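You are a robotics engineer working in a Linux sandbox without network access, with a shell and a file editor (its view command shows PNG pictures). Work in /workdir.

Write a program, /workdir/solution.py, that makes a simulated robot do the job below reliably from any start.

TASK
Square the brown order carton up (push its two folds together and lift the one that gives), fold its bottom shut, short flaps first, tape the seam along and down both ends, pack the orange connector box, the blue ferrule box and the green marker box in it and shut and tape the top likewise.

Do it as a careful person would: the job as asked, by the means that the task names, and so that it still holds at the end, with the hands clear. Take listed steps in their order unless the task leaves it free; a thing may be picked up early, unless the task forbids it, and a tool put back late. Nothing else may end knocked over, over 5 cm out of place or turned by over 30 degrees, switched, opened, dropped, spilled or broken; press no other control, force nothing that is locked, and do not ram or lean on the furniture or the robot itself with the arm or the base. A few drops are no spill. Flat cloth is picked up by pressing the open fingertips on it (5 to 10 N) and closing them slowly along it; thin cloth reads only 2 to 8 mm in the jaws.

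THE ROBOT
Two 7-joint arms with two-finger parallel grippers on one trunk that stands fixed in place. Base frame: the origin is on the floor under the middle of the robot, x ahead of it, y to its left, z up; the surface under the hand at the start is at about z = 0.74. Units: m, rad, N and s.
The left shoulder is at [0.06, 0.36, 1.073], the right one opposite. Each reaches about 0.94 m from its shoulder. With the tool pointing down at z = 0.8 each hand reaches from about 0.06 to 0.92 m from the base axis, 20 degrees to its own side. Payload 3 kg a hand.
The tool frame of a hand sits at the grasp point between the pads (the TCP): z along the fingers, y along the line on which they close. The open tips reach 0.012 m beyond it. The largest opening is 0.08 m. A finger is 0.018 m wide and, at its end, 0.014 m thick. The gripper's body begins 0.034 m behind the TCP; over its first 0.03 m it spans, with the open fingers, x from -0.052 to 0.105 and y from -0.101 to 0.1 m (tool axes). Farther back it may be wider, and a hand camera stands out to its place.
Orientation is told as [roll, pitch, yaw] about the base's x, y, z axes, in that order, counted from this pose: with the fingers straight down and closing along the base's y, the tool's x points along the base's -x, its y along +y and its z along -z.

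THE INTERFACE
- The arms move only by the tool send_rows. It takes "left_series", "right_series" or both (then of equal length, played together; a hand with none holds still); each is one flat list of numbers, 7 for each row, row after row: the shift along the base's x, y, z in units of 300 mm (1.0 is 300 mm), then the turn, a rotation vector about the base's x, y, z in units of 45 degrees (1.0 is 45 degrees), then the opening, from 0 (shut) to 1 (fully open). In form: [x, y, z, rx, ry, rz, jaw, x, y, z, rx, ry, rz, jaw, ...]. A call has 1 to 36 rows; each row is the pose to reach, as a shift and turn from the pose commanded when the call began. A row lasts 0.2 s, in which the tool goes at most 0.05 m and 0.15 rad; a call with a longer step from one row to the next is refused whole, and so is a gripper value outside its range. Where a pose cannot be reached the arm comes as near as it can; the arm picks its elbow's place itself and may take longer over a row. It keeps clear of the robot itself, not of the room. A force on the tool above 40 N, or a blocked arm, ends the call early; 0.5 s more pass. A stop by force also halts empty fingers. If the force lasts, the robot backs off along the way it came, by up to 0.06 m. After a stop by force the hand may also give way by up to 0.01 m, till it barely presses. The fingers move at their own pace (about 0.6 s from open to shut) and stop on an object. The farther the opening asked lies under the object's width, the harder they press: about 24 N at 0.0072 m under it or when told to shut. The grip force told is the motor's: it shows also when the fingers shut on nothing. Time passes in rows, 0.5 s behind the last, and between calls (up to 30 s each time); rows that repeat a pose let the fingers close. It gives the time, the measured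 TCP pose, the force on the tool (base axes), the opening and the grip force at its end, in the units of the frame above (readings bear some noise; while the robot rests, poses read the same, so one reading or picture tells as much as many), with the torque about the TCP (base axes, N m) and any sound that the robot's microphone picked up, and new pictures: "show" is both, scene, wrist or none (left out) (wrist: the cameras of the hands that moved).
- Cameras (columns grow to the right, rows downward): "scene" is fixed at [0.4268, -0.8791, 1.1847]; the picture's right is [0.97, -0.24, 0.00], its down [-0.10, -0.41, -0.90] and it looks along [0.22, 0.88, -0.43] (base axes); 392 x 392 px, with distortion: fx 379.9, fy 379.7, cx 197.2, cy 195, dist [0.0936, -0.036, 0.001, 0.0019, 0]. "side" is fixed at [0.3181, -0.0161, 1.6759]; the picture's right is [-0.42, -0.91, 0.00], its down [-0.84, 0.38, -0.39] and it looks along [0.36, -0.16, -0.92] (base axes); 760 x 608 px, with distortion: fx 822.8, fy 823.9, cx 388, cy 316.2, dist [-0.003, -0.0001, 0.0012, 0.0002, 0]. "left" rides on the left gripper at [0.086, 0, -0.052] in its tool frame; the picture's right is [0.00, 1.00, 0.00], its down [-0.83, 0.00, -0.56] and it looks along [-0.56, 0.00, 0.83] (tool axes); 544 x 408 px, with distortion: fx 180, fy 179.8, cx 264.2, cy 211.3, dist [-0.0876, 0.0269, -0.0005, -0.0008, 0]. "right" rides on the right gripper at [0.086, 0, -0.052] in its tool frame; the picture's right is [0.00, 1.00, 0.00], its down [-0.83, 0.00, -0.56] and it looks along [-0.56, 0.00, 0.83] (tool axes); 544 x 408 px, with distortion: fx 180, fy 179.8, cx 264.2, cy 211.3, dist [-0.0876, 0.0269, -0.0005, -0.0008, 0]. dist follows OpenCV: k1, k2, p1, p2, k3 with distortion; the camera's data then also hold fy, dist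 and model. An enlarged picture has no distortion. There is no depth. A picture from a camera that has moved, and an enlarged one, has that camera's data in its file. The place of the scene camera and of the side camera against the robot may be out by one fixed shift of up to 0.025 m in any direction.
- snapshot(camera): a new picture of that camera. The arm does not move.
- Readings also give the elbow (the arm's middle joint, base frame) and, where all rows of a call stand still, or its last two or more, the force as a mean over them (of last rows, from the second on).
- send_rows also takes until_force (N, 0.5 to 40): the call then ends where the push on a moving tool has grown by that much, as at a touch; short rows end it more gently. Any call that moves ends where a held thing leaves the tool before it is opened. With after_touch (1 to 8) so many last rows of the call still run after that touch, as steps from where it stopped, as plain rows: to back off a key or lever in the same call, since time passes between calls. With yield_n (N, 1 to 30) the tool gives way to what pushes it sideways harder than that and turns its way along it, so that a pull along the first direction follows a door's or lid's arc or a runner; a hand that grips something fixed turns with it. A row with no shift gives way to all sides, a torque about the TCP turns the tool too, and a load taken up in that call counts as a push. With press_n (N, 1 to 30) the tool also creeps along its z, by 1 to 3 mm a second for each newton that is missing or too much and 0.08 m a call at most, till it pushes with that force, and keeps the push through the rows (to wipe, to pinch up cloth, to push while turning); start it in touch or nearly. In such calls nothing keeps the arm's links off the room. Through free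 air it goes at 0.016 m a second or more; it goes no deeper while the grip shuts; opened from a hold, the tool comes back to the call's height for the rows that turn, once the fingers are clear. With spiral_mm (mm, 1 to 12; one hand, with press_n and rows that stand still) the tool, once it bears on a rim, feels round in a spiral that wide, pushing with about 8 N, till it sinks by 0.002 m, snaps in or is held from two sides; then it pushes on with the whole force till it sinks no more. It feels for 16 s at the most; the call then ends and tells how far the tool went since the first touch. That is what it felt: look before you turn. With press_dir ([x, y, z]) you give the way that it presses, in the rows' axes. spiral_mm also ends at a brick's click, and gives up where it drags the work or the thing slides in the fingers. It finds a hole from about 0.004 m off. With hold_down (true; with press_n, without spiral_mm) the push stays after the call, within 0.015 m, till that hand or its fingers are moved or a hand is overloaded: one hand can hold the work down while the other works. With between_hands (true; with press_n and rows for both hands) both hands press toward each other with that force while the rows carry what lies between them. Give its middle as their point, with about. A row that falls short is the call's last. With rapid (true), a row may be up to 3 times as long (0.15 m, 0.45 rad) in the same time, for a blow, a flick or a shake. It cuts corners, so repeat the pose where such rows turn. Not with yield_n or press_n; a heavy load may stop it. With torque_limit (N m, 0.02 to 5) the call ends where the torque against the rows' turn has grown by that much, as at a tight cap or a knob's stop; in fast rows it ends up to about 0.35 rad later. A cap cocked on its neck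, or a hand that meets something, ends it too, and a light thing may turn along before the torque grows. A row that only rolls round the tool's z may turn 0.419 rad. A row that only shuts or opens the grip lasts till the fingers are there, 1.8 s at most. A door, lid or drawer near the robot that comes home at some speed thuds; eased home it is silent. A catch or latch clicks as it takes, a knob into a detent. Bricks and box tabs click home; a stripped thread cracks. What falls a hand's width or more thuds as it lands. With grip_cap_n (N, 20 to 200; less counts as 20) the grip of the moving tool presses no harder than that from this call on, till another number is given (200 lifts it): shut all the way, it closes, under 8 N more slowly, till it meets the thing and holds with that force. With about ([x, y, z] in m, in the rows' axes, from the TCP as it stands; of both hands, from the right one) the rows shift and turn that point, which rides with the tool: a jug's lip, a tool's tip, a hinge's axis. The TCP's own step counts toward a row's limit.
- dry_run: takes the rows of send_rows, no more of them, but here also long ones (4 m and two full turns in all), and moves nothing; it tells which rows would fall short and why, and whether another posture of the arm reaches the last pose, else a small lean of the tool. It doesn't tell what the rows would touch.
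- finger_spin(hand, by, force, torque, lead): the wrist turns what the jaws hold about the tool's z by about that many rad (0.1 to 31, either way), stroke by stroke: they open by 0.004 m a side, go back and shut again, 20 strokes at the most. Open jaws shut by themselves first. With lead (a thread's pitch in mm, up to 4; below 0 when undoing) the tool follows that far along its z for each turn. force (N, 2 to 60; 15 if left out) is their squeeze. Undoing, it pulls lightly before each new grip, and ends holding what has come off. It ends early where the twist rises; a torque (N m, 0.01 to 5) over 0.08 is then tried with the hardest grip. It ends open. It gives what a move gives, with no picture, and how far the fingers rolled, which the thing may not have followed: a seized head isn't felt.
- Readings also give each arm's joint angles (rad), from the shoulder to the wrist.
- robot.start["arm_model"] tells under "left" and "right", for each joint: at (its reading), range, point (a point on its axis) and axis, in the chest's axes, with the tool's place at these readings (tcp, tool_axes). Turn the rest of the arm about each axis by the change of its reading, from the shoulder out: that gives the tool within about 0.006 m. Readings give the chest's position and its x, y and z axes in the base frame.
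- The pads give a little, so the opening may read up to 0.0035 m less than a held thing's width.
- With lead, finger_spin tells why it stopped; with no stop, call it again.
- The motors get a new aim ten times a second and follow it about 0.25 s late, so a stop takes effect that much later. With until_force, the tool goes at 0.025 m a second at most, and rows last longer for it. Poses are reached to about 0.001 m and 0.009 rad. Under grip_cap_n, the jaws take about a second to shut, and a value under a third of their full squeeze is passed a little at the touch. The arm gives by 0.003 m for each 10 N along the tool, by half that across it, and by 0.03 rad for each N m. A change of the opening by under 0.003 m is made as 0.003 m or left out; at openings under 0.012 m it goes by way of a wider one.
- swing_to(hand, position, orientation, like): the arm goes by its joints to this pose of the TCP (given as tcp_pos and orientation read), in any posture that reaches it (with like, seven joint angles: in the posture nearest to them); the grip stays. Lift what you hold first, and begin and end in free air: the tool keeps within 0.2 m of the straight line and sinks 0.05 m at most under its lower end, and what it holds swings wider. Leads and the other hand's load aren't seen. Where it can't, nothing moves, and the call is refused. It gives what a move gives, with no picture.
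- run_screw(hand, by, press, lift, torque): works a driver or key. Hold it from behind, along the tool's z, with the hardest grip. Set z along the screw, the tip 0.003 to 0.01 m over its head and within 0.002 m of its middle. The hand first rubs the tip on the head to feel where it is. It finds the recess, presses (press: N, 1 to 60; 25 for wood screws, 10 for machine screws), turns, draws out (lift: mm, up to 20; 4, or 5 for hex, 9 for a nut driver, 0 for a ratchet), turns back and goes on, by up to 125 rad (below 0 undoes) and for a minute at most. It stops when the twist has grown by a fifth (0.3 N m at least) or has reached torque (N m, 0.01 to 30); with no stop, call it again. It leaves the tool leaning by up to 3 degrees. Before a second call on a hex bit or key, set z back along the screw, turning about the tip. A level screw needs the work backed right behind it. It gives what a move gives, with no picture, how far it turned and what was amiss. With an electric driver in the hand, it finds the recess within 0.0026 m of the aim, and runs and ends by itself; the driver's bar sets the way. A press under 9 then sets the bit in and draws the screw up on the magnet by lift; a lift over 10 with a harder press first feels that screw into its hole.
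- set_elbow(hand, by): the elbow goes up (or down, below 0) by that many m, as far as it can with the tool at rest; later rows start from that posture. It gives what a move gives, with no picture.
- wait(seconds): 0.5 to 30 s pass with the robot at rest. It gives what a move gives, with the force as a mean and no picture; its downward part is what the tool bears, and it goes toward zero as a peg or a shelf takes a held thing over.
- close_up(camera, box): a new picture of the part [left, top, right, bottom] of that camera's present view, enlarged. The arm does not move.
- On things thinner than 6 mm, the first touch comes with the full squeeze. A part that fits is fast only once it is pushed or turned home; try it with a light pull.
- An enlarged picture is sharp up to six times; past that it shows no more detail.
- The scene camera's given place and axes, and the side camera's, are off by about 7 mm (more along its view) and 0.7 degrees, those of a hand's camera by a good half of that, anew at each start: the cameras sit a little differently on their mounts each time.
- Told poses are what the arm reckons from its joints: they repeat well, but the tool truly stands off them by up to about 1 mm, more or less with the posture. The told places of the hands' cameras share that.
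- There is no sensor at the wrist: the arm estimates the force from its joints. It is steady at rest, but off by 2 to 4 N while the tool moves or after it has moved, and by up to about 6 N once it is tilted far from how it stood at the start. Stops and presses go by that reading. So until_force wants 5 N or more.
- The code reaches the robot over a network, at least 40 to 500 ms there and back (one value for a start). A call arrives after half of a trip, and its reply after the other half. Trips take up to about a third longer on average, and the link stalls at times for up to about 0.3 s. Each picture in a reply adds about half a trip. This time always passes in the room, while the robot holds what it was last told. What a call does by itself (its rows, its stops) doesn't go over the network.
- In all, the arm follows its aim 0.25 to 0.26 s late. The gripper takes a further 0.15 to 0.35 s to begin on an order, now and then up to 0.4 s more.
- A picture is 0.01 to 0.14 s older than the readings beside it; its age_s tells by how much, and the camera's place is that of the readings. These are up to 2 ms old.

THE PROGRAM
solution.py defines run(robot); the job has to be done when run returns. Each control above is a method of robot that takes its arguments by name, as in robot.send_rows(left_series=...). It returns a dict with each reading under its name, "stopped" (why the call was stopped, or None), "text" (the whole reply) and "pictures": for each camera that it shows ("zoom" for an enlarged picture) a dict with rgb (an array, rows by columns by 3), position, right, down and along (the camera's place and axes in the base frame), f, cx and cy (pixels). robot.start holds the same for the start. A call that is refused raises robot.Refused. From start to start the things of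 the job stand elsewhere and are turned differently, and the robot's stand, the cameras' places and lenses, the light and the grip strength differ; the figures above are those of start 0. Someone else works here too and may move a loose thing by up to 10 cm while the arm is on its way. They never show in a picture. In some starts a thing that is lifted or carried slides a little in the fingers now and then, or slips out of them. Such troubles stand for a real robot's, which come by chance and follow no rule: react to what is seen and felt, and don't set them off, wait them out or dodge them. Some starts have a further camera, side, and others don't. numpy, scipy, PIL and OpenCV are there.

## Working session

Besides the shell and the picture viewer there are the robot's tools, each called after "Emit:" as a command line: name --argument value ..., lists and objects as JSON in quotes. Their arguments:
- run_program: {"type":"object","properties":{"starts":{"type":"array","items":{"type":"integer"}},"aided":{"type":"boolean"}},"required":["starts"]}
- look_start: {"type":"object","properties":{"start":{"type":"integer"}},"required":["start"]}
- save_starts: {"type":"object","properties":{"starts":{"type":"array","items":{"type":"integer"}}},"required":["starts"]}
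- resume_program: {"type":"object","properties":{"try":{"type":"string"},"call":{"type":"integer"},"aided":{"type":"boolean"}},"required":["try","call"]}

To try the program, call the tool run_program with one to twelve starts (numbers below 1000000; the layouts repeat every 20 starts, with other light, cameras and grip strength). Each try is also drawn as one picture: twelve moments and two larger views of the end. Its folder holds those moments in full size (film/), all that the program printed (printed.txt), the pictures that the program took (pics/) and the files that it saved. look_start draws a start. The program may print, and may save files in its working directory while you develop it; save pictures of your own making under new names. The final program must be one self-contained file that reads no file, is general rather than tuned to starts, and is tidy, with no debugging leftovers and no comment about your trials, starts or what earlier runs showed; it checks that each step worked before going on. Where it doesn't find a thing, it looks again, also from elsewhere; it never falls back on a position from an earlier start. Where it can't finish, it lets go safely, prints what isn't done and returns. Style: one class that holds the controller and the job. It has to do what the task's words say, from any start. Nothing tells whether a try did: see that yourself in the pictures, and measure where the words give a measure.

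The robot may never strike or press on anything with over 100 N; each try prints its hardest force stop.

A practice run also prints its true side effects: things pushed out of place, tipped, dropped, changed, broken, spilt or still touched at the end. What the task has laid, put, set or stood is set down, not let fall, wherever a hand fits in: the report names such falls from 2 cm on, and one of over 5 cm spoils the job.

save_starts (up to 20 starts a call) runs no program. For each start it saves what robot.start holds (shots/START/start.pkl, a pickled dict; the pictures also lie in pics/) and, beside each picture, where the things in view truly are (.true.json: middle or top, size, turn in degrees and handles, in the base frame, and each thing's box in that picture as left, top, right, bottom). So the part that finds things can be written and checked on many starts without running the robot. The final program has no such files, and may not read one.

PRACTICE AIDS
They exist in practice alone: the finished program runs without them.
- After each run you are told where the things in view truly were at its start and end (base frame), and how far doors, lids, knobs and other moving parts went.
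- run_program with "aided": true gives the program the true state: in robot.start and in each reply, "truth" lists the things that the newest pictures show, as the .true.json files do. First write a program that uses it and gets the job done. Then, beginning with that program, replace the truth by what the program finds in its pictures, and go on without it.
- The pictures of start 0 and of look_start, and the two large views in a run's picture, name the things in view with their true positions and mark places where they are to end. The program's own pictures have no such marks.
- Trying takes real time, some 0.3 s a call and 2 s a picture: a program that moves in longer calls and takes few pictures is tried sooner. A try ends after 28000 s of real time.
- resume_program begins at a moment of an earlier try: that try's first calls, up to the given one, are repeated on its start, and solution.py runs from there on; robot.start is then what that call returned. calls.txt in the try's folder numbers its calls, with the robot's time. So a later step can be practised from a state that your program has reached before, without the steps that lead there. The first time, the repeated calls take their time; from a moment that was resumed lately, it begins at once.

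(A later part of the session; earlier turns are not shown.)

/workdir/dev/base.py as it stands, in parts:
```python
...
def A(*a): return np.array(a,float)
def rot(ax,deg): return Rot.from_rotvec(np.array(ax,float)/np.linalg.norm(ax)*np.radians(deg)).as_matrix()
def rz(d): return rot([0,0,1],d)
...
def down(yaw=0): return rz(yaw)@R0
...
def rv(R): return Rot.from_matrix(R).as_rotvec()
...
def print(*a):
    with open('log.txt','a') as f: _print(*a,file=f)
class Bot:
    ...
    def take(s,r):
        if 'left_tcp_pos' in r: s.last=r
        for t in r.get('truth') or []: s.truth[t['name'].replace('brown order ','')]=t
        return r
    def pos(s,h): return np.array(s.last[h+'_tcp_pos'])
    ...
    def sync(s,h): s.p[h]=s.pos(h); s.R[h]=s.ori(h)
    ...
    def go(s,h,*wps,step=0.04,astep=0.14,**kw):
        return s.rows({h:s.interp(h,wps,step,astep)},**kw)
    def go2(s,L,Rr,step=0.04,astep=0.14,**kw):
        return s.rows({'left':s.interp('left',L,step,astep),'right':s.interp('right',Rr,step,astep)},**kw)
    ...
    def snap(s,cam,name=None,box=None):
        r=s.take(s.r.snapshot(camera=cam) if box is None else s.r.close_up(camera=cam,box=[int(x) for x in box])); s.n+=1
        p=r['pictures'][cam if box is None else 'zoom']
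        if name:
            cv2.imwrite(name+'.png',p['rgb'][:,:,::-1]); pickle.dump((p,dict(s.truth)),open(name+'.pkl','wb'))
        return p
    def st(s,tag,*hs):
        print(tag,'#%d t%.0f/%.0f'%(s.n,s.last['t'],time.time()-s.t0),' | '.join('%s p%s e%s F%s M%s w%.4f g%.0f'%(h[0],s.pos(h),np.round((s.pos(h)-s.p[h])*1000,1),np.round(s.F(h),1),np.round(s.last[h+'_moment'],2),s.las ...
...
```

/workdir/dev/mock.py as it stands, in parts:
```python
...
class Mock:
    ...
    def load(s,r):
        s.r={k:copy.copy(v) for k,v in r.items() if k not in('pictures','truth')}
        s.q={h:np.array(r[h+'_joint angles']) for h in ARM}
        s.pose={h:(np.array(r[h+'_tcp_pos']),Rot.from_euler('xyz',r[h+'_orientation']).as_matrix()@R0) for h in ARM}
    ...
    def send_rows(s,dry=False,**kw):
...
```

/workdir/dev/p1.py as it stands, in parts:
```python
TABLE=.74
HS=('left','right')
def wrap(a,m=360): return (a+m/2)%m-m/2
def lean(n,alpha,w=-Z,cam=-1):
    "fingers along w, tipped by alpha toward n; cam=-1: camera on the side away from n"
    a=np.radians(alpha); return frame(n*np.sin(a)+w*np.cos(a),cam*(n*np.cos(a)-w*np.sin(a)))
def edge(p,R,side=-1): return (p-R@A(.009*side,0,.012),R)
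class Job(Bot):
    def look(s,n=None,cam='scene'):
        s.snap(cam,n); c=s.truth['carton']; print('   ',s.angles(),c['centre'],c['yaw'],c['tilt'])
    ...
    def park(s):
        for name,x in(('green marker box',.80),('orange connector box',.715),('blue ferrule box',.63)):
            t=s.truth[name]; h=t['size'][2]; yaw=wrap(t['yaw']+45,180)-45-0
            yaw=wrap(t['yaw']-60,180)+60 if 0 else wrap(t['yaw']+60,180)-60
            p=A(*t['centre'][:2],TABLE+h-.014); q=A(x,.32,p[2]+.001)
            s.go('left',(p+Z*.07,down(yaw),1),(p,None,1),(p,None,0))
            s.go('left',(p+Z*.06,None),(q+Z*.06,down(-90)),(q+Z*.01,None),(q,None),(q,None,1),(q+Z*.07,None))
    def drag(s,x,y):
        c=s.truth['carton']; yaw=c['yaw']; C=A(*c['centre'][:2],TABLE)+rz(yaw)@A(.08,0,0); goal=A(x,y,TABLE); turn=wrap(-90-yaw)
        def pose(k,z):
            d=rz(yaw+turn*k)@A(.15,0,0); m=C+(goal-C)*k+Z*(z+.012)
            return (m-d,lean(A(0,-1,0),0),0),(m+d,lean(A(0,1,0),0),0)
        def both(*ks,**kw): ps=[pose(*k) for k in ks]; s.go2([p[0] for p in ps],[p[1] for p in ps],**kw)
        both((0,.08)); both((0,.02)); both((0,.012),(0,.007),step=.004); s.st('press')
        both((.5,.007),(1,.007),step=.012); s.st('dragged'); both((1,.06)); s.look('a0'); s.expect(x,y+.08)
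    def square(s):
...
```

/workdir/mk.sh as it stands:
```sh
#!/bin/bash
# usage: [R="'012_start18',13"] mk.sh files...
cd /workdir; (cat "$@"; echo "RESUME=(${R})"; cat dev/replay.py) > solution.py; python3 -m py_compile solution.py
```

```bash
cd /workdir; cat dev/p1.py; cat dev/p1t.py; cat dev/kin.py; cat dev/mock.py; cat dev/replay.py
```

```text
TABLE=.74
HS=('left','right')
def wrap(a,m=360): return (a+m/2)%m-m/2
def lean(n,alpha,w=-Z,cam=-1):
    "fingers along w, tipped by alpha toward n; cam=-1: camera on the side away from n"
    a=np.radians(alpha); return frame(n*np.sin(a)+w*np.cos(a),cam*(n*np.cos(a)-w*np.sin(a)))
def edge(p,R,side=-1): return (p-R@A(.009*side,0,.012),R)
class Job(Bot):
    def look(s,n=None,cam='scene'):
        s.snap(cam,n); c=s.truth['carton']; print('   ',s.angles(),c['centre'],c['yaw'],c['tilt'])
    def expect(s,x,y,th=None):
        if '/mock/' in os.getcwd():
            s.truth['carton']=dict(s.truth['carton'],centre=[x,y,.742],yaw=-90)
            if th: s.truth['carton left wall']=dict(s.truth['carton left wall'],now=th)
    def park(s):
        for name,x in(('green marker box',.80),('orange connector box',.715),('blue ferrule box',.63)):
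            t=s.truth[name]; h=t['size'][2]; yaw=wrap(t['yaw']+45,180)-45-0
            yaw=wrap(t['yaw']-60,180)+60 if 0 else wrap(t['yaw']+60,180)-60
            p=A(*t['centre'][:2],TABLE+h-.014); q=A(x,.32,p[2]+.001)
            s.go('left',(p+Z*.07,down(yaw),1),(p,None,1),(p,None,0))
            s.go('left',(p+Z*.06,None),(q+Z*.06,down(-90)),(q+Z*.01,None),(q,None),(q,None,1),(q+Z*.07,None))
    def drag(s,x,y):
        c=s.truth['carton']; yaw=c['yaw']; C=A(*c['centre'][:2],TABLE)+rz(yaw)@A(.08,0,0); goal=A(x,y,TABLE); turn=wrap(-90-yaw)
        def pose(k,z):
            d=rz(yaw+turn*k)@A(.15,0,0); m=C+(goal-C)*k+Z*(z+.012)
            return (m-d,lean(A(0,-1,0),0),0),(m+d,lean(A(0,1,0),0),0)
        def both(*ks,**kw): ps=[pose(*k) for k in ks]; s.go2([p[0] for p in ps],[p[1] for p in ps],**kw)
        both((0,.08)); both((0,.02)); both((0,.012),(0,.007),step=.004); s.st('press')
        both((.5,.007),(1,.007),step=.012); s.st('dragged'); both((1,.06)); s.look('a0'); s.expect(x,y+.08)
    def square(s):
        c=s.truth['carton']; O=A(*c['centre'][:2],TABLE); Rc=rz(c['yaw']); u=Rc[:,0]
        def PL(a,z,t): return edge(O+u*a+Z*z,lean(u,t))
        def PR(a,z,t): return edge(O+u*a+Z*z,lean(-u,t))
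        def arc(th,d,dz,t): a=np.radians(th); return PR(.11+.16*np.cos(a)-d,.003+.16*np.sin(a)-dz,t)
        s.go2([PL(-.125,.06,0)+(1,)],[PR(.285,.06,0)+(1,)])
        s.go2([PL(-.12,.015,8),PL(-.12,.0037,8)+(None,3)],[PR(.28,.015,8),PR(.28,.008,8)+(None,3)],step=.03)
        s.go2([PL(-.105,.0037,8)],[PR(.263,.008,8)],step=.003); s.st('sq')
        s.go('right',arc(8,.007,0,8),arc(15,.005,.001,8),arc(25,.002,.002,8),arc(35,0,.003,8),arc(45,-.002,.004,8),step=0.01); s.st('th45')
        s.go2([PL(-.108,.009,20)+(None,5),PL(-.110,.014,35)+(None,4),PL(-.110,.014,35)+(None,4)],[arc(60,-.003,.005,0)+(None,5),arc(75,-.004,.006,-8)+(None,4),arc(88,-.005,.006,-17)+(None,4)]); s.st('88'); s.look('a1')
        s.go('left',PL(-.20,.04,35),PL(-.30,.16,20))
        s.go('right',arc(100,-.005,.005,-17),arc(115,-.005,.005,-17),arc(126,-.005,.005,-17),step=.012); s.st('124'); s.look()
        s.go('right',arc(115,-.012,.001,-17),arc(100,-.012,.001,-17),arc(85,-.012,.001,-17),arc(70,-.012,.001,-10),arc(60,-.03,-.04,0),step=0.015); s.look('a2'); s.expect(.47,.08,70)
    def tip(s):
        c=s.truth['carton']; Rc=rz(c['yaw']); u,v=Rc[:,0],Rc[:,1]; th=np.radians(s.truth['carton left wall']['now'])
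        M=A(*c['centre'][:2],TABLE)+u*.08*np.cos(th)+Z*.09
        def pose(M,half,roll,u=u,al=70):
            w=rot(u,roll)@-Z
            return [edge(M-n*half,lean(n,al,w,1),1) for n in(u,-u)]
        def both(*ks,**kw): ps=[pose(*k) for k in ks]; s.go2([p[0] for p in ps],[p[1] for p in ps],**kw)
        s.go2([(M-u*.22+Z*.16,down(0))],[(M+u*.22+Z*.16,down(0))])
        both((M+Z*.06,.19,50,u,60)); both((M,.16,40)); both((M,.135,40),step=.015); both((M,.106,40),step=.005); s.st('squeeze'); s.look('a3')
        G=A(.5,.05,TABLE+.1315); u0=A(0,-1,0)
        both((M+Z*.04,.106,40),(M+Z*.085,.106,10),((M+G)/2+Z*.065,.106,-25,u0),(G+Z*.02,.106,-50,u0),step=.02,astep=.1); s.st('turned'); s.look('a4')
        both((G,.106,-50,u0),step=.005); s.st('down'); both((G,.125,-50,u0),step=.005); both((G,.17,-50,u0),(G+Z*.08,.2,0,u0)); s.look('a5')
def run(robot):
    b=Job(robot)
    b.park(); b.drag(.47,0); b.square(); b.tip()
TABLE=.74
HS=('left','right')
def wrap(a,m=360): return (a+m/2)%m-m/2
def lean(n,alpha,w=-Z,cam=-1):
    "fingers along w, tipped by alpha toward n; cam=-1: camera on the side away from n"
    a=np.radians(alpha); return frame(n*np.sin(a)+w*np.cos(a),cam*(n*np.cos(a)-w*np.sin(a)))
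def edge(p,R,side=-1): return (p-R@A(.009*side,0,.012),R)
class Job(Bot):
    def look(s,n=None,cam='scene'):
        s.snap(cam,n); c=s.truth['carton']; print('   ',s.angles(),c['centre'],c['yaw'],c['tilt'])
    def expect(s,x,y,th=None):
        if '/mock/' in os.getcwd():
            s.truth['carton']=dict(s.truth['carton'],centre=[x,y,.742],yaw=-90)
            if th: s.truth['carton left wall']=dict(s.truth['carton left wall'],now=th)
    def park(s):
        for name,x in(('green marker box',.80),('orange connector box',.715),('blue ferrule box',.63)):
            t=s.truth[name]; h=t['size'][2]; yaw=wrap(t['yaw']+45,180)-45-0
            yaw=wrap(t['yaw']-60,180)+60 if 0 else wrap(t['yaw']+60,180)-60
            p=A(*t['centre'][:2],TABLE+h-.014); q=A(x,.32,p[2]+.001)
            s.go('left',(p+Z*.07,down(yaw),1),(p,None,1),(p,None,0))
            s.go('left',(p+Z*.06,None),(q+Z*.06,down(-90)),(q+Z*.01,None),(q,None),(q,None,1),(q+Z*.07,None))
    def drag(s,x,y):
        c=s.truth['carton']; yaw=c['yaw']; C=A(*c['centre'][:2],TABLE)+rz(yaw)@A(.08,0,0); goal=A(x,y,TABLE); turn=wrap(-90-yaw)
        def pose(k,z):
            d=rz(yaw+turn*k)@A(.15,0,0); m=C+(goal-C)*k+Z*(z+.012)
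            return (m-d,lean(A(0,-1,0),0),0),(m+d,lean(A(0,1,0),0),0)
        def both(*ks,**kw): ps=[pose(*k) for k in ks]; s.go2([p[0] for p in ps],[p[1] for p in ps],**kw)
        both((0,.08)); both((0,.02)); both((0,.012),(0,.007),step=.004); s.st('press')
        both((.5,.007),(1,.007),step=.012); s.st('dragged'); both((1,.06)); s.look('a0'); s.expect(x,y+.08)
    def square(s):
        c=s.truth['carton']; O=A(*c['centre'][:2],TABLE); Rc=rz(c['yaw']); u=Rc[:,0]
        def PL(a,z,t): return edge(O+u*a+Z*z,lean(u,t))
        def PR(a,z,t): return edge(O+u*a+Z*z,lean(-u,t))
        def arc(th,d,dz,t): a=np.radians(th); return PR(.11+.16*np.cos(a)-d,.003+.16*np.sin(a)-dz,t)
        s.go2([PL(-.125,.06,0)+(1,)],[PR(.285,.06,0)+(1,)])
        s.go2([PL(-.12,.015,8),PL(-.12,.0037,8)+(None,3)],[PR(.28,.015,8),PR(.28,.008,8)+(None,3)],step=.03)
        s.go2([PL(-.105,.0037,8)],[PR(.263,.008,8)],step=.003); s.st('sq')
        s.go('right',arc(8,.007,0,8),arc(15,.005,.001,8),arc(25,.002,.002,8),arc(35,0,.003,8),arc(45,-.002,.004,8),step=0.01); s.st('th45')
        s.go2([PL(-.108,.009,20)+(None,5),PL(-.110,.014,35)+(None,4),PL(-.110,.014,35)+(None,4)],[arc(60,-.003,.005,0)+(None,5),arc(75,-.004,.006,-8)+(None,4),arc(88,-.005,.006,-17)+(None,4)]); s.st('88'); s.look('a1')
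        s.go('left',PL(-.20,.04,35),PL(-.30,.16,20))
        s.go('right',arc(100,-.005,.005,-17),arc(115,-.005,.005,-17),arc(126,-.005,.005,-17),step=.012); s.st('124'); s.look()
        s.go('right',arc(115,-.012,.001,-17),arc(100,-.012,.001,-17),arc(85,-.012,.001,-17),arc(70,-.012,.001,-10),arc(60,-.03,-.04,0),step=0.015); s.look('a2'); s.expect(.47,.08,70)
    def tip(s):
        c=s.truth['carton']; Rc=rz(c['yaw']); u,v=Rc[:,0],Rc[:,1]; th=np.radians(s.truth['carton left wall']['now'])
        M=A(*c['centre'][:2],TABLE)+u*.08*np.cos(th)+Z*.09
        def pose(M,half,roll,u=u,al=70):
            w=rot(u,roll)@-Z
            return [edge(M-n*half,lean(n,al,w,1),1) for n in(u,-u)]
        def both(*ks,**kw): ps=[pose(*k) for k in ks]; s.go2([p[0] for p in ps],[p[1] for p in ps],**kw)
        s.go2([(M-u*.22+Z*.16,down(0))],[(M+u*.22+Z*.16,down(0))])
        both((M+Z*.06,.19,50,u,60)); both((M,.16,40)); both((M,.135,40),step=.015); s.look(); both((M,.111,40),step=.005); s.st('squeeze'); s.look('b0')
        for i,(z,r) in enumerate(((.015,40),(.04,40),(.06,25),(.08,10),(.08,-10),(.07,-30),(.06,-50))):
            both((M+Z*z,.111,r),step=.015,astep=.08); s.st('lift'); s.look('b%d'%(i+1))
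        return
        G=A(.5,.05,TABLE+.1315); u0=A(0,-1,0)
        both((M+Z*.04,.106,40),(M+Z*.085,.106,10),((M+G)/2+Z*.065,.106,-25,u0),(G+Z*.02,.106,-50,u0),step=.02,astep=.1); s.st('turned'); s.look('a4')
        both((G,.106,-50,u0),step=.005); s.st('down'); both((G,.125,-50,u0),step=.005); both((G,.17,-50,u0),(G+Z*.08,.2,0,u0)); s.look('a5')
def run(robot):
    b=Job(robot)
    b.park(); b.drag(.47,0); b.square(); b.tip()
import numpy as np, pickle, glob, sys
sys.path.insert(0,'/workdir/dev')
from scipy.spatial.transform import Rotation as Rot
exec(open('/workdir/dev/base.py').read().split('_print=print')[0])
S=pickle.load(open('/workdir/shots/18/start.pkl','rb'))
CH=np.array([0,0,1.073])
def rod(a,t):
    K=np.array([[0,-a[2],a[1]],[a[2],0,-a[0]],[-a[1],a[0],0]]); return np.eye(3)+np.sin(t)*K+(1-np.cos(t))*K@K
class Arm:
    def __init__(s,h):
        m=S['arm_model'][h]; s.h=h
        s.q0=np.array(m['at']); s.lim=np.array(m['range']); s.P=np.array(m['point'])+CH; s.ax=np.array([unit(a) for a in m['axis']])
        s.tcp=np.array(m['tcp'])+CH; s.T=np.array(m['tool_axes']).T
    def fk(s,q):
        R=np.eye(3); t=np.zeros(3); P=[];AX=[]
        for i in range(7):
            p=R@s.P[i]+t; a=R@s.ax[i]; P.append(p); AX.append(a)
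            Ri=rod(a,q[i]-s.q0[i]); R=Ri@R; t=Ri@(t-p)+p
        return R@s.tcp+t,R@s.T,np.array(P),np.array(AX)
    def ik(s,p,R,q,it=40,ns=0.):
        q=q.copy()
        for k in range(it):
            pp,RR,P,AX=s.fk(q); e=np.r_[p-pp,rv(R@RR.T)*.3]
            if np.abs(e).max()<2e-4 and k>1: break
            J=np.r_[np.cross(AX,pp-P).T,AX.T*.3]
            w=np.ones(7)
            for _ in range(3):
                Jw=J*w; Ji=Jw.T@np.linalg.inv(Jw@Jw.T+1e-4*np.eye(6)); dq=w*(Ji@e)
                if ns:
                    m=np.minimum(q-s.lim[:,0],s.lim[:,1]-q); g=np.sign(s.lim.mean(1)-q)*np.maximum(0,.5-m)
                    dq+=ns*w*((np.eye(7)-Ji@Jw)@g)
                bad=((q+dq<s.lim[:,0])|(q+dq>s.lim[:,1]))&(w>0)
                if not bad.any(): break
                w[bad]=0
            q=np.clip(q+dq*min(1,.3/max(1e-9,np.abs(dq).max())),s.lim[:,0],s.lim[:,1])
        return q,np.linalg.norm(e)
    def path(s,q,wps,ns=.1):
        out=[];worst=0
        for p1,R1 in wps:
            p,R=s.fk(q)[:2]; d=rv(R1@R.T); n=int(max(np.linalg.norm(p1-p)/.04,np.linalg.norm(d)/.14))+1; worst=0;mm=9
            for i in range(1,n+1):
                q,e=s.ik(p+(p1-p)*i/n,Rot.from_rotvec(d*i/n).as_matrix()@R,q,ns=ns); worst=max(worst,e); mm=min(mm,s.margin(q))
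            out.append((q,worst,mm))
        return out
    def margin(s,q): return np.minimum(q-s.lim[:,0],s.lim[:,1]-q).min()
    def sols(s,p,R,n=30,seed=0):
        rng=np.random.default_rng(seed); out=[]
        for i in range(n):
            q,e=s.ik(p,R,rng.uniform(s.lim[:,0],s.lim[:,1])*.6+.4*s.q0,it=80,ns=.3)
            if e<1e-3: out.append(q)
        return sorted(out,key=lambda q:-s.margin(q))
ARM={h:Arm(h) for h in('left','right')}
if __name__=='__main__':
    prev=None
    for i in range(0,40):
        try: n,r=pickle.load(open('/workdir/runs/016_start18/rep/%d.pkl'%i,'rb'))
        except: break
        if 'left_tcp_pos' not in r: continue
        for h in('left','right'):
            q=np.array(r[h+'_joint angles']); p=np.array(r[h+'_tcp_pos']); R=Rot.from_euler('xyz',r[h+'_orientation']).as_matrix()@R0
            if prev and np.abs(q-prev[h]).max()>.02:
                qq=ARM[h].path(prev[h],[(p,R)])[0][0]
                print(i,h[0],q.round(2),(qq-q).round(2),(ARM[h].fk(q)[0]-p).round(4))
        prev={h:np.array(r[h+'_joint angles']) for h in('left','right')}
def segd(a,b,c,d):
    u=b-a;v=d-c;w=a-c;A_=u@u+1e-12;B=u@v;C=v@v+1e-12;D=u@w;E=v@w;den=A_*C-B*B
    s=np.clip((B*E-C*D)/den,0,1) if den>1e-12 else 0.; t=np.clip((B*s+E)/C,0,1); s=np.clip((B*t-D)/A_,0,1)
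    return np.linalg.norm(w+s*u-t*v)
def caps(h,q):
    p,R,P,AX=ARM[h].fk(q); T=lambda *a:p+R@A(*a)
    return {'fore':(P[3],P[4],.07),'wrist':(P[4],P[6]+R[:,2]*-.107,.07),'fl':(T(0,0,-.21),T(0,0,-.11),.055),'body':(T(0,-.08,-.07),T(0,.08,-.07),.035),'cam':(T(.03,0,-.09),T(.095,0,-.06),.02),'fing':(T(0,-.04,0),T(0,.04,0),.012)}
def gap(ql,qr):
    L,Rr=caps('left',ql),caps('right',qr)
    return min((segd(a[0],a[1],b[0],b[1])-a[2]-b[2],i,j) for i,a in L.items() for j,b in Rr.items())
CAM=A(0.086,0,-0.052); CAMDIR=A(-0.56,0,0.83)
"""Kinematics-only stand-in: catches crashes and joint-limit trouble before a real try."""
import warnings; warnings.simplefilter("ignore")
import sys,os,json,glob,runpy,shutil,copy
sys.path.insert(0,'/workdir/dev')
from kin import *
class Refused(Exception): pass
class Mock:
    Refused=Refused
    def __init__(s,n):
        s.start=pickle.load(open('/workdir/shots/%d/start.pkl'%(n%20),'rb'))
        th={}
        for f in glob.glob('/workdir/shots/%d/pics/*.true.json'%(n%20)):
            for t in json.load(open(f))['things']: th[t['name']]=t
        s.start['truth']=list(th.values()); s.load(s.start); s.pics=s.start['pictures']; s.n=0
    def load(s,r):
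        s.r={k:copy.copy(v) for k,v in r.items() if k not in('pictures','truth')}
        s.q={h:np.array(r[h+'_joint angles']) for h in ARM}
        s.pose={h:(np.array(r[h+'_tcp_pos']),Rot.from_euler('xyz',r[h+'_orientation']).as_matrix()@R0) for h in ARM}
    def out(s,dt=0,pics={}):
        s.r['t']+=dt; s.r['text']=''; s.r['stopped']=None; s.n+=1
        for h in ARM:
            p,R=s.pose[h]; s.r[h+'_tcp_pos']=list(p); s.r[h+'_orientation']=list(Rot.from_matrix(R@R0.T).as_euler('xyz')); s.r[h+'_joint angles']=list(s.q[h])
        return dict(s.r,pictures=pics)
    def send_rows(s,dry=False,**kw):
        ser={h:np.array(kw[h+'_series']).reshape(-1,7) for h in ARM if h+'_series' in kw}; n=len(next(iter(ser.values())))
        if dry: return s.out()
        assert n<=36; base=dict(s.pose); worst={h:(9,0) for h in ser}; near=9
        for i in range(n):
            for h,rows in ser.items():
                r=rows[i]; p=base[h][0]+r[:3]*.3; R=Rot.from_rotvec(r[3:6]*np.pi/4).as_matrix()@base[h][1]
                assert np.linalg.norm(p-s.pose[h][0])<.0501 and np.linalg.norm(rv(R@s.pose[h][1].T))<.1501 and 0<=r[6]<=1,'row too long'
                s.q[h],e=ARM[h].ik(p,R,s.q[h],ns=.1); s.pose[h]=(p,R); s.r[h+'_grip_width']=r[6]*.08
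                m=ARM[h].margin(s.q[h]) if e<1e-3 else -e
                if m<worst[h][0]: worst[h]=(m,i,s.q[h].round(2),p.round(3))
            near=min(near,gap(s.q['left'],s.q['right'])[0])
        for h,w in worst.items():
            if w[0]<.15: sys.stdout.write('MOCK call %d %s margin %.2f row %d q %s p %s\n'%(s.n+1,h,*w))
        if near<.015: sys.stdout.write('MOCK call %d arms gap %.3f\n'%(s.n+1,near))
        return s.out(n*.2+.8)
    def dry_run(s,**kw): return s.out()
    def swing_to(s,hand,position,orientation,like=None):
        R=Rot.from_euler('xyz',orientation).as_matrix()@R0; p=np.array(position)
        q,e=ARM[hand].ik(p,R,np.array(like) if like else s.q[hand],it=100,ns=.1); s.q[hand]=q; s.pose[hand]=(p,R)
        if e>1e-3: sys.stdout.write('MOCK swing fails\n')
        return s.out(3)
    def set_elbow(s,**kw): return s.out(2)
    def wait(s,seconds): return s.out(seconds)
    def pic(s,c):
        p=dict(s.pics.get(c,s.pics['scene']))
        if c in ARM:
            t,R=s.pose[c]; p.update(position=t+R@CAM,right=R[:,1],down=R@A(-.83,0,-.56),along=R@CAMDIR)
        return p
    def snapshot(s,camera): return s.out(.3,{camera:s.pic(camera)})
    def close_up(s,camera,box): return s.out(.3,{'zoom':s.pic(camera)})
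for n in map(int,sys.argv[1:]):
    d='/tmp/mock/0_start%d'%n; shutil.rmtree(d,ignore_errors=True); os.makedirs(d); os.chdir(d)
    m=Mock(n); runpy.run_path('/workdir/solution.py')['run'](m); t=open('log.txt').read() if os.path.exists('log.txt') else ''
    sys.stdout.write('mock %d: calls %d, t %.0f %s\n'%(n,m.n,m.r['t'],t[t.index('Traceback'):] if 'Traceback' in t else ''))

import os as _os, pickle as _pk, time as _tm
class _Rec:
    """Development only: records every reply; with RESUME it feeds the recorded ones back first."""
    def __init__(s,robot):
        s.rb=robot; s.Refused=robot.Refused; s.i=0; s.upto=0
        _os.makedirs('rep',exist_ok=True)
        if RESUME:
            s.src='/workdir/runs/'+RESUME[0]+'/rep/'; s.upto=RESUME[1]
            s.start=s.old(0)
        else:
            s.start=robot.start; s.put(0,('start',robot.start))
    def old(s,i):
        f=_os.path.realpath(s.src+'%d.pkl'%i); _os.symlink(f,'rep/%d.pkl'%i)
        s.name,r=_pk.load(open(f,'rb'))
        if isinstance(r,dict) and 'left_tcp_pos' in r: s.rd=r
        return r
    def put(s,i,r): _pk.dump(r,open('rep/%d.pkl'%i,'wb'))
    def __getattr__(s,name):
        def call(**kw):
            s.i+=1
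            if s.i<=s.upto:
                r=s.old(s.i)
                if s.name!=name: raise RuntimeError('replay out of step at %d: %s vs %s'%(s.i,s.name,name))
                if s.i==s.upto:
                    print('======== live from here',s.i)
                    if hasattr(type(s.rb),'load'): s.rb.load(s.rd); s.rb.n=s.i
            else:
                try: r=getattr(s.rb,name)(**kw)
                except s.Refused as e: r=('refused',str(e))
                s.put(s.i,(name,r))
            if isinstance(r,tuple): raise s.Refused(r[1])
            return r
        return call
_run=run
def run(robot):
    try: _run(_Rec(robot))
    except Exception:
        import traceback; print('Traceback',traceback.format_exc()[-700:])
```

```bash
cd /workdir; ./lg 260; ./vw 4 392 392 'b?.png'; ls runs/021_start18 runs/021_start18/film; cat runs/021_start18/printed.txt | head -50
```

```text
/workdir/runs/021_start18
======== live from here 27
    kbf=0 ktf=0 kw=114 fbf=0 ftf=0 lbf=0 ltf=0 lw=66 rbf=0 rtf=0 rw=66 [0.47, 0.065, 0.742] -90.0 0
squeeze #29 t72/4 l p[0.4728 0.1621 0.8283] e[-1.   4.4  1.6] F[-4.5 15.4  5.5] M[-0.56  0.39 -0.35] w0.0794 g0 | r p[ 0.475  -0.0966  0.8276] e[ 1.2 -3.6  0.9] F[-1.6 -7.1  3.7] M[ 0.11 -0.2  -0.49] w0.0801 g1 
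    kbf=0 ktf=0 kw=96 fbf=0 ftf=0 lbf=0 ltf=0 lw=84 rbf=0 rtf=0 rw=84 [0.473, 0.043, 0.742] -88.0 0
lift #31 t73/7 l p[0.4738 0.1602 0.841 ] e[ 0.   2.5 -0.7] F[-1.9 10.3 -2.6] M[-0.54  0.25  0.05] w0.0798 g0 | r p[ 0.4749 -0.0962  0.841 ] e[ 1.1 -3.2 -0.7] F[-2.5 -5.9 -0.5] M[ 0.   -0.25 -0.13] w0.0801 g0 
    kbf=0 ktf=0 kw=93 fbf=0 ftf=0 lbf=0 ltf=0 lw=87 rbf=0 rtf=0 rw=87 [0.473, 0.036, 0.754] -88.0 0
lift #33 t75/11 l p[0.474  0.1602 0.8664] e[ 0.2  2.5 -0.3] F[-0.2  8.7 -2.9] M[-0.75  0.23  0.03] w0.0798 g1 | r p[ 0.4744 -0.0961  0.8659] e[ 0.6 -3.1 -0.8] F[-2.1 -6.1 -0.8] M[ 0.05 -0.07 -0.24] w0.0801 g0 
    kbf=0 ktf=0 kw=92 fbf=0 ftf=0 lbf=0 ltf=0 lw=88 rbf=0 rtf=0 rw=88 [0.473, 0.036, 0.779] -88.0 0
lift #35 t76/17 l p[0.4723 0.1579 0.8863] e[-0.5  0.2  0.2] F[-2.4  3.5 -2.2] M[-0.61 -0.04  0.12] w0.0798 g0 | r p[ 0.4727 -0.0941  0.8852] e[-0.1 -1.1 -0.9] F[-2.4 -1.  -1.1] M[-0.08 -0.13  0.01] w0.0801 g0 
    kbf=0 ktf=0 kw=107 fbf=0 ftf=1 lbf=0 ltf=0 lw=73 rbf=0 rtf=0 rw=73 [0.468, 0.058, 0.753] -85.0 6
lift #37 t78/22 l p[0.471  0.1575 0.9063] e[-0.8 -0.2  0.6] F[-1.1  3.2 -2.2] M[-0.45 -0.05  0.11] w0.0798 g0 | r p[ 0.4716 -0.0939  0.9056] e[-0.2 -0.9 -0.1] F[-2.8 -1.5 -1.1] M[-0.01 -0.19 -0.11] w0.0801 g0 
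    kbf=0 ktf=0 kw=108 fbf=0 ftf=1 lbf=0 ltf=0 lw=72 rbf=0 rtf=0 rw=72 [0.458, 0.067, 0.753] -87.0 5
lift #39 t80/27 l p[0.47   0.158  0.9059] e[-0.2  0.3  0.2] F[-0.2  1.1 -2.4] M[-0.64  0.21  0.25] w0.0798 g0 | r p[ 0.4714 -0.0949  0.9078] e[ 1.2 -1.9  2.1] F[-2.5 -3.2  6.6] M[-0.17 -0.64 -0.19] w0.0798 g0 
    kbf=0 ktf=0 kw=112 fbf=0 ftf=1 lbf=0 ltf=0 lw=68 rbf=0 rtf=-0 rw=68 [0.451, 0.082, 0.743] -89.0 1
lift #41 t82/32 l p[0.4688 0.158  0.8965] e[-0.   0.3  0.3] F[-3.1  2.4 -1. ] M[-0.37  0.1   0.73] w0.0798 g0 | r p[ 0.4684 -0.0935  0.8962] e[-0.4 -0.5 -0. ] F[-3.4 -1.5  0.9] M[-0.15 -0.14 -0.24] w0.0801 g0 
    kbf=0 ktf=0 kw=129 fbf=0 ftf=1 lbf=0 ltf=1 lw=51 rbf=0 rtf=-0 rw=51 [0.439, 0.125, 0.742] -88.0 0
lift #43 t83/37 l p[0.4673 0.1585 0.888 ] e[-0.4  0.8  0.8] F[-2.8  4.2 -0.9] M[-0.69  0.12  0.76] w0.0794 g0 | r p[ 0.4679 -0.0938  0.8873] e[ 0.2 -0.8  0.1] F[-1.9 -2.7  1.8] M[-0.22 -0.23 -0.16] w0.0801 g0 
    kbf=0 ktf=0 kw=141 fbf=0 ftf=0 lbf=0 ltf=2 lw=39 rbf=0 rtf=-0 rw=39 [0.422, 0.147, 0.742] -87.0 0
runs/021_start18:
a0.pkl
a0.png
a1.pkl
a1.png
a2.pkl
a2.png
b0.pkl
b0.png
b1.pkl
b1.png
b2.pkl
b2.png
b3.pkl
b3.png
b4.pkl
b4.png
b5.pkl
b5.png
b6.pkl
b6.png
b7.pkl
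b7.png
calls.txt
film
film.png
log.txt
pics
printed.txt
rep
solution.py

runs/021_start18/film:
00_0s.png
01_14s.png
02_23s.png
03_40s.png
04_53s.png
05_68s.png
06_71s.png
07_74s.png
08_76s.png
09_80s.png
10_82s.png
11_84s.png
```

View /workdir/v.png

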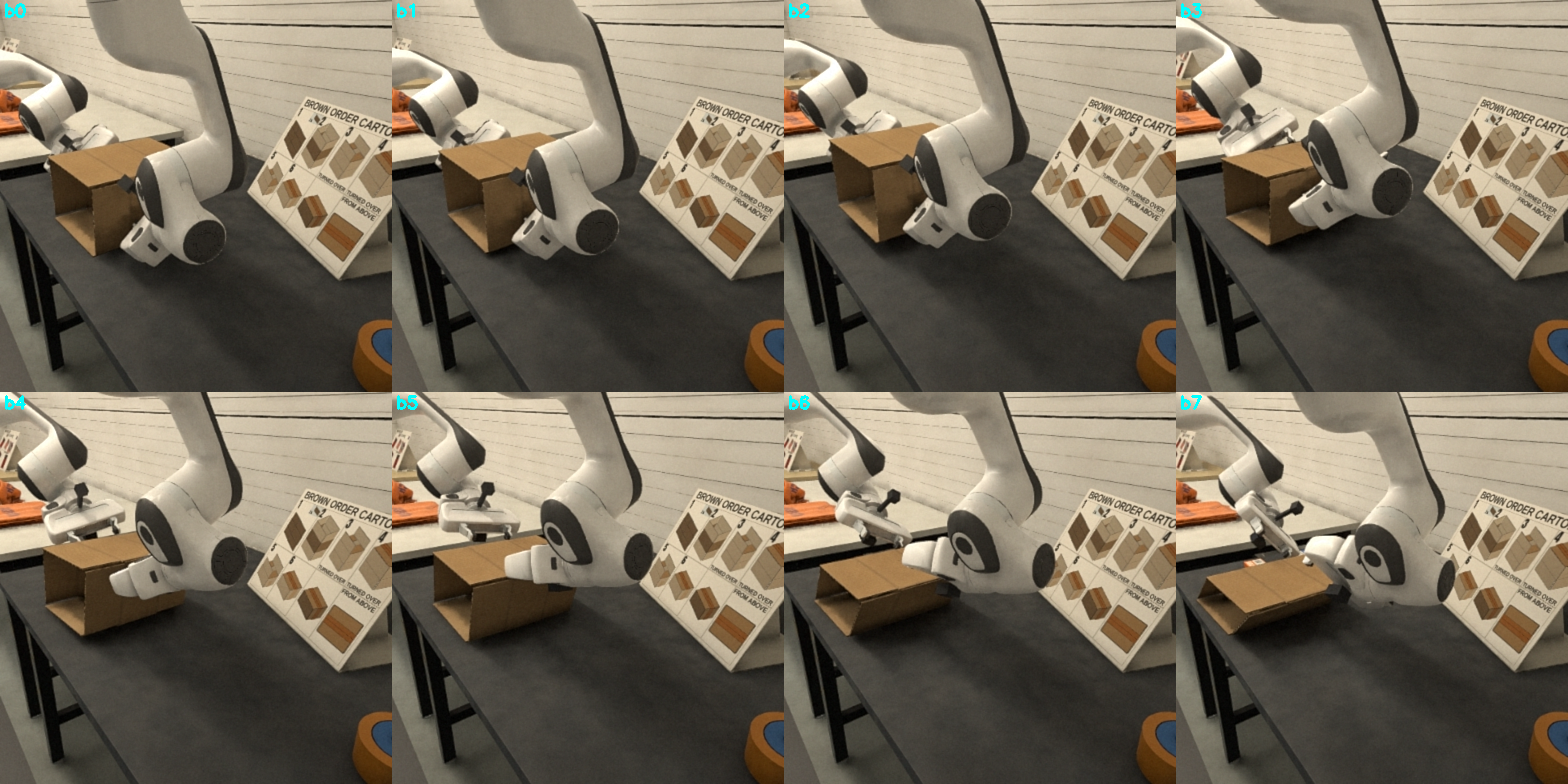

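```bash
cd /workdir; cat > dev/lay.py <<'E'
import json,glob,pickle,numpy as np
for n in range(20):
    th={}
    for f in glob.glob('/workdir/shots/%d/pics/*.true.json'%n):
        for t in json.load(open(f))['things']: th[t['name'].replace('brown order ','')]=t
    S=pickle.load(open('/workdir/shots/%d/start.pkl'%n,'rb'))
    o='%2d %s '%(n,'S' if 'side' in S['pictures'] else '-')
    for k,t in th.items():
        if k in('carton',) or 'box' in k or 'gun' in k or 'leaf' in k or 'instr' in k or 'card' in k and 'centre' in t:
            if 'centre' in t: o+='%s(%.2f,%.2f,%d) '%(k[:3],t['centre'][0],t['centre'][1],t['yaw'])
    print(o)
print(list(th))
E
python3 dev/lay.py; cat dev/t3.py | head -60
```

```text
 0 S car(0.61,-0.17,-64) ora(0.52,0.02,-54) blu(0.56,0.16,-9) gre(0.68,0.17,85) blu(0.52,-0.62,23) 
 1 S car(0.45,-0.21,-78) ora(0.40,-0.02,-126) blu(0.45,0.18,-149) gre(0.68,0.03,113) 
 2 S car(0.40,-0.10,-76) ora(0.33,0.13,107) blu(0.47,0.15,-56) gre(0.67,0.14,-22) blu(0.55,-0.53,33) 
 3 S car(0.38,-0.02,-72) ora(0.37,0.29,-137) blu(0.35,0.17,-137) gre(0.60,0.23,120) car(0.79,-0.18,-101) blu(0.45,-0.42,5) 
 4 S car(0.61,-0.18,-79) ora(0.46,0.03,154) blu(0.75,0.10,93) gre(0.61,0.07,-43) blu(0.59,-0.56,22) 
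 5 S car(0.56,-0.11,-116) ora(0.45,0.24,-92) blu(0.39,0.04,10) gre(0.58,0.15,123) blu(0.61,-0.45,12) car(0.92,-0.11,-92) 
 6 S car(0.51,-0.02,-87) ora(0.52,0.33,-110) blu(0.70,0.14,-54) gre(0.49,0.20,-126) blu(0.58,-0.38,28) car(0.93,-0.11,-93) 
 7 S car(0.48,-0.12,-57) ora(0.61,0.07,-15) blu(0.51,0.27,14) gre(0.65,0.22,77) blu(0.63,-0.52,1) 
 8 S car(0.53,-0.14,-107) ora(0.49,0.18,-32) blu(0.55,0.08,-3) gre(0.69,0.09,-10) blu(0.61,-0.54,22) 
 9 S car(0.44,-0.21,-63) ora(0.32,0.00,57) blu(0.42,-0.01,67) gre(0.57,0.02,128) blu(0.44,-0.59,17) car(0.78,-0.25,-83) 
10 S car(0.42,-0.16,8) ora(0.45,0.20,109) blu(0.42,0.07,-64) gre(0.62,0.14,-21) car(0.86,-0.13,-85) 
11 S car(0.41,-0.17,-93) ora(0.45,0.03,50) blu(0.59,0.02,-14) gre(0.34,0.07,-82) blu(0.61,-0.60,36) 
12 S car(0.53,-0.12,-87) ora(0.43,0.09,-53) blu(0.57,0.07,-179) gre(0.73,0.05,-55) blu(0.56,-0.50,18) 
13 S car(0.48,-0.06,-119) ora(0.30,0.18,-148) blu(0.35,0.31,-150) gre(0.53,0.24,-112) car(0.82,-0.07,-95) blu(0.50,-0.41,7) 
14 S car(0.57,-0.20,-134) ora(0.61,0.02,-108) blu(0.43,0.01,54) gre(0.62,0.17,-179) blu(0.58,-0.56,-12) 
15 S car(0.52,-0.05,-90) ora(0.41,0.20,65) blu(0.59,0.22,89) gre(0.70,0.11,21) 
16 S car(0.48,-0.18,-108) ora(0.31,0.08,-113) blu(0.61,0.02,81) gre(0.47,0.12,180) car(0.80,-0.28,-90) blu(0.42,-0.62,10) 
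17 S car(0.39,-0.12,-100) ora(0.45,0.14,-171) blu(0.33,0.22,141) gre(0.65,0.16,18) car(0.72,-0.20,-90) blu(0.45,-0.49,-1) 
18 S car(0.55,-0.19,-91) ora(0.49,0.15,115) blu(0.34,0.10,-116) gre(0.59,0.10,-107) 
19 S ora(0.40,0.24,95) blu(0.72,0.18,-4) gre(0.57,0.22,36) blu(0.51,-0.33,30) 
['orange connector box', 'carton inside', 'blue ferrule box', 'green marker box', 'carton back bottom flap', 'carton right bottom flap', 'carton left top flap', 'carton back wall', 'carton front top flap', 'carton front bottom flap', 'carton left bottom flap', 'carton right wall', 'blue tape gun', 'carton left wall', 'carton back top flap', 'carton right top flap']
from kin import *
exec(open('dev/p1.py').read().split('class Job')[0])
for h,n in(('left',A(0,-1,0)),('right',A(0,1,0))):
  a=ARM[h]
  for alpha,cam in((40,-1),(50,-1),(65,-1),(75,1),(90,1)):
    for r0 in(45,65):
      wp=[edge(A(.47,.03,.82+z)-n*.11,lean(n,alpha,rot([0,-1,0],r0-r)@-Z,cam)) for r,z in((0,0),(30,.08),(60,.09),(90,.05))]
      best=(-1,0)
      for q in a.sols(*wp[0],n=10)[:5]:
        o=a.path(q,wp[1:]); mm=min([a.margin(q)]+[w[2] if w[1]<1e-3 else -w[1] for w in o])
        if mm>best[0] and a.fk(q)[2][3][2]>1.1: best=(mm,q.round(1),o[-1][0].round(1))
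      print(h,alpha,cam,r0,round(best[0],2),*best[1:])
```

```bash
cd /workdir; python3 - <<'E'
s=open('dev/p1.py').read()
a,b=s.split("    def tip(s):")
a=a.replace("""            s.go('left',(p+Z*.07,down(yaw),1),(p,None,1),(p,None,0))
""","""            s.go('left',(p+Z*.07,down(yaw),1)); s.snap('left'); t=s.truth[name]; yaw=wrap(t['yaw']+60,180)-60; p=A(*t['centre'][:2],p[2])
            s.go('left',(p+Z*.07,down(yaw),1),(p,None,1),(p,None,0))
""")
b='''
    def carry(s,M,way,step=.02,astep=.1,**kw):
        "way: list of (shift, rotation) of the middle M from now"
        rows=[];p,R=np.zeros(3),np.eye(3)
        for p1,R1 in way:
            d=rv(R1@R.T); n=max(1,int(np.ceil(max(np.linalg.norm(p1-p)/step,np.linalg.norm(d)/astep))))
            rows+=[(p+(p1-p)*i/n,Rot.from_rotvec(d*i/n).as_matrix()@R) for i in range(1,n+1)]; p,R=p1,R1
        a={h+'_series':[float(x) for p,R in rows for x in(*(p/.3),*(rv(R)/(np.pi/4)),s.j[h])] for h in HS}
        if '/mock/' in os.getcwd():
            return s.rows({h:[(M+p+R@(s.p[h]-M),R@s.R[h],s.j[h]) for p,R in rows] for h in HS})
        r=s.take(s.r.send_rows(**a,about=[float(x) for x in M-s.pos('right')],**kw)); s.n+=1
        if r['stopped']: print('  stop',r['stopped'])
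        for h in HS: s.sync(h)
    def tip(s):
        V=int(os.getcwd().split('start')[-1]); force,jaw,r0={15:(12,1,40),12:(20,1,40),6:(12,.5,40),11:(20,.7,20),38:(12,1,40),4:(25,1,40)}[V]
        c=s.truth['carton']; Rc=rz(c['yaw']); u,v=Rc[:,0],Rc[:,1]; th=np.radians(s.truth['carton left wall']['now'])
        M=A(*c['centre'][:2],TABLE)+u*.08*np.cos(th)+Z*.09
        def pose(M,half,roll,u=u,al=70):
            w=rot(u,roll)@-Z
            return [edge(M-n*half,lean(n,al,w,1),1)+(jaw,) for n in(u,-u)]
        def both(*ks,**kw): ps=[pose(*k) for k in ks]; s.go2([p[0] for p in ps],[p[1] for p in ps],**kw)
        s.go2([(M-u*.22+Z*.16,down(0))],[(M+u*.22+Z*.16,down(0))])
        both((M+Z*.06,.19,50,u,60)); both((M,.16,r0)); both((M,.135,r0),step=.015); s.look(); both((M,.111,r0),step=.005); s.st('squeeze'); s.look('b0')
        for i,(z,r) in enumerate(((.04,0),(.02,15),(.02,15),(0,20),(-.01,20),(-.01,20))):
            s.carry(M,[(Z*z,rot(u,-r))]*1,step=.015,astep=.08,between_hands=True,press_n=force); M=M+Z*z; s.st('lift'); s.look('b%d'%(i+1))
def run(robot):
    b=Job(robot)
    b.park(); b.drag(.47,0); b.square(); b.tip()
'''
open('dev/p2.py','w').write(a+b)
E
./mk.sh dev/base.py dev/p2.py; python dev/mock.py 15 12 6 11 38 4
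```

```text
mock 15: calls 48, t 81 
mock 12: calls 48, t 84 
mock 6: calls 48, t 80 
MOCK call 13 right margin 0.14 row 11 q [ 0.08 -0.01 -0.19  2.89 -0.01  0.26 -1.68] p [ 0.403 -0.398  0.832]
mock 11: calls 48, t 86 
mock 38: calls 48, t 85 
mock 4: calls 48, t 84 
```

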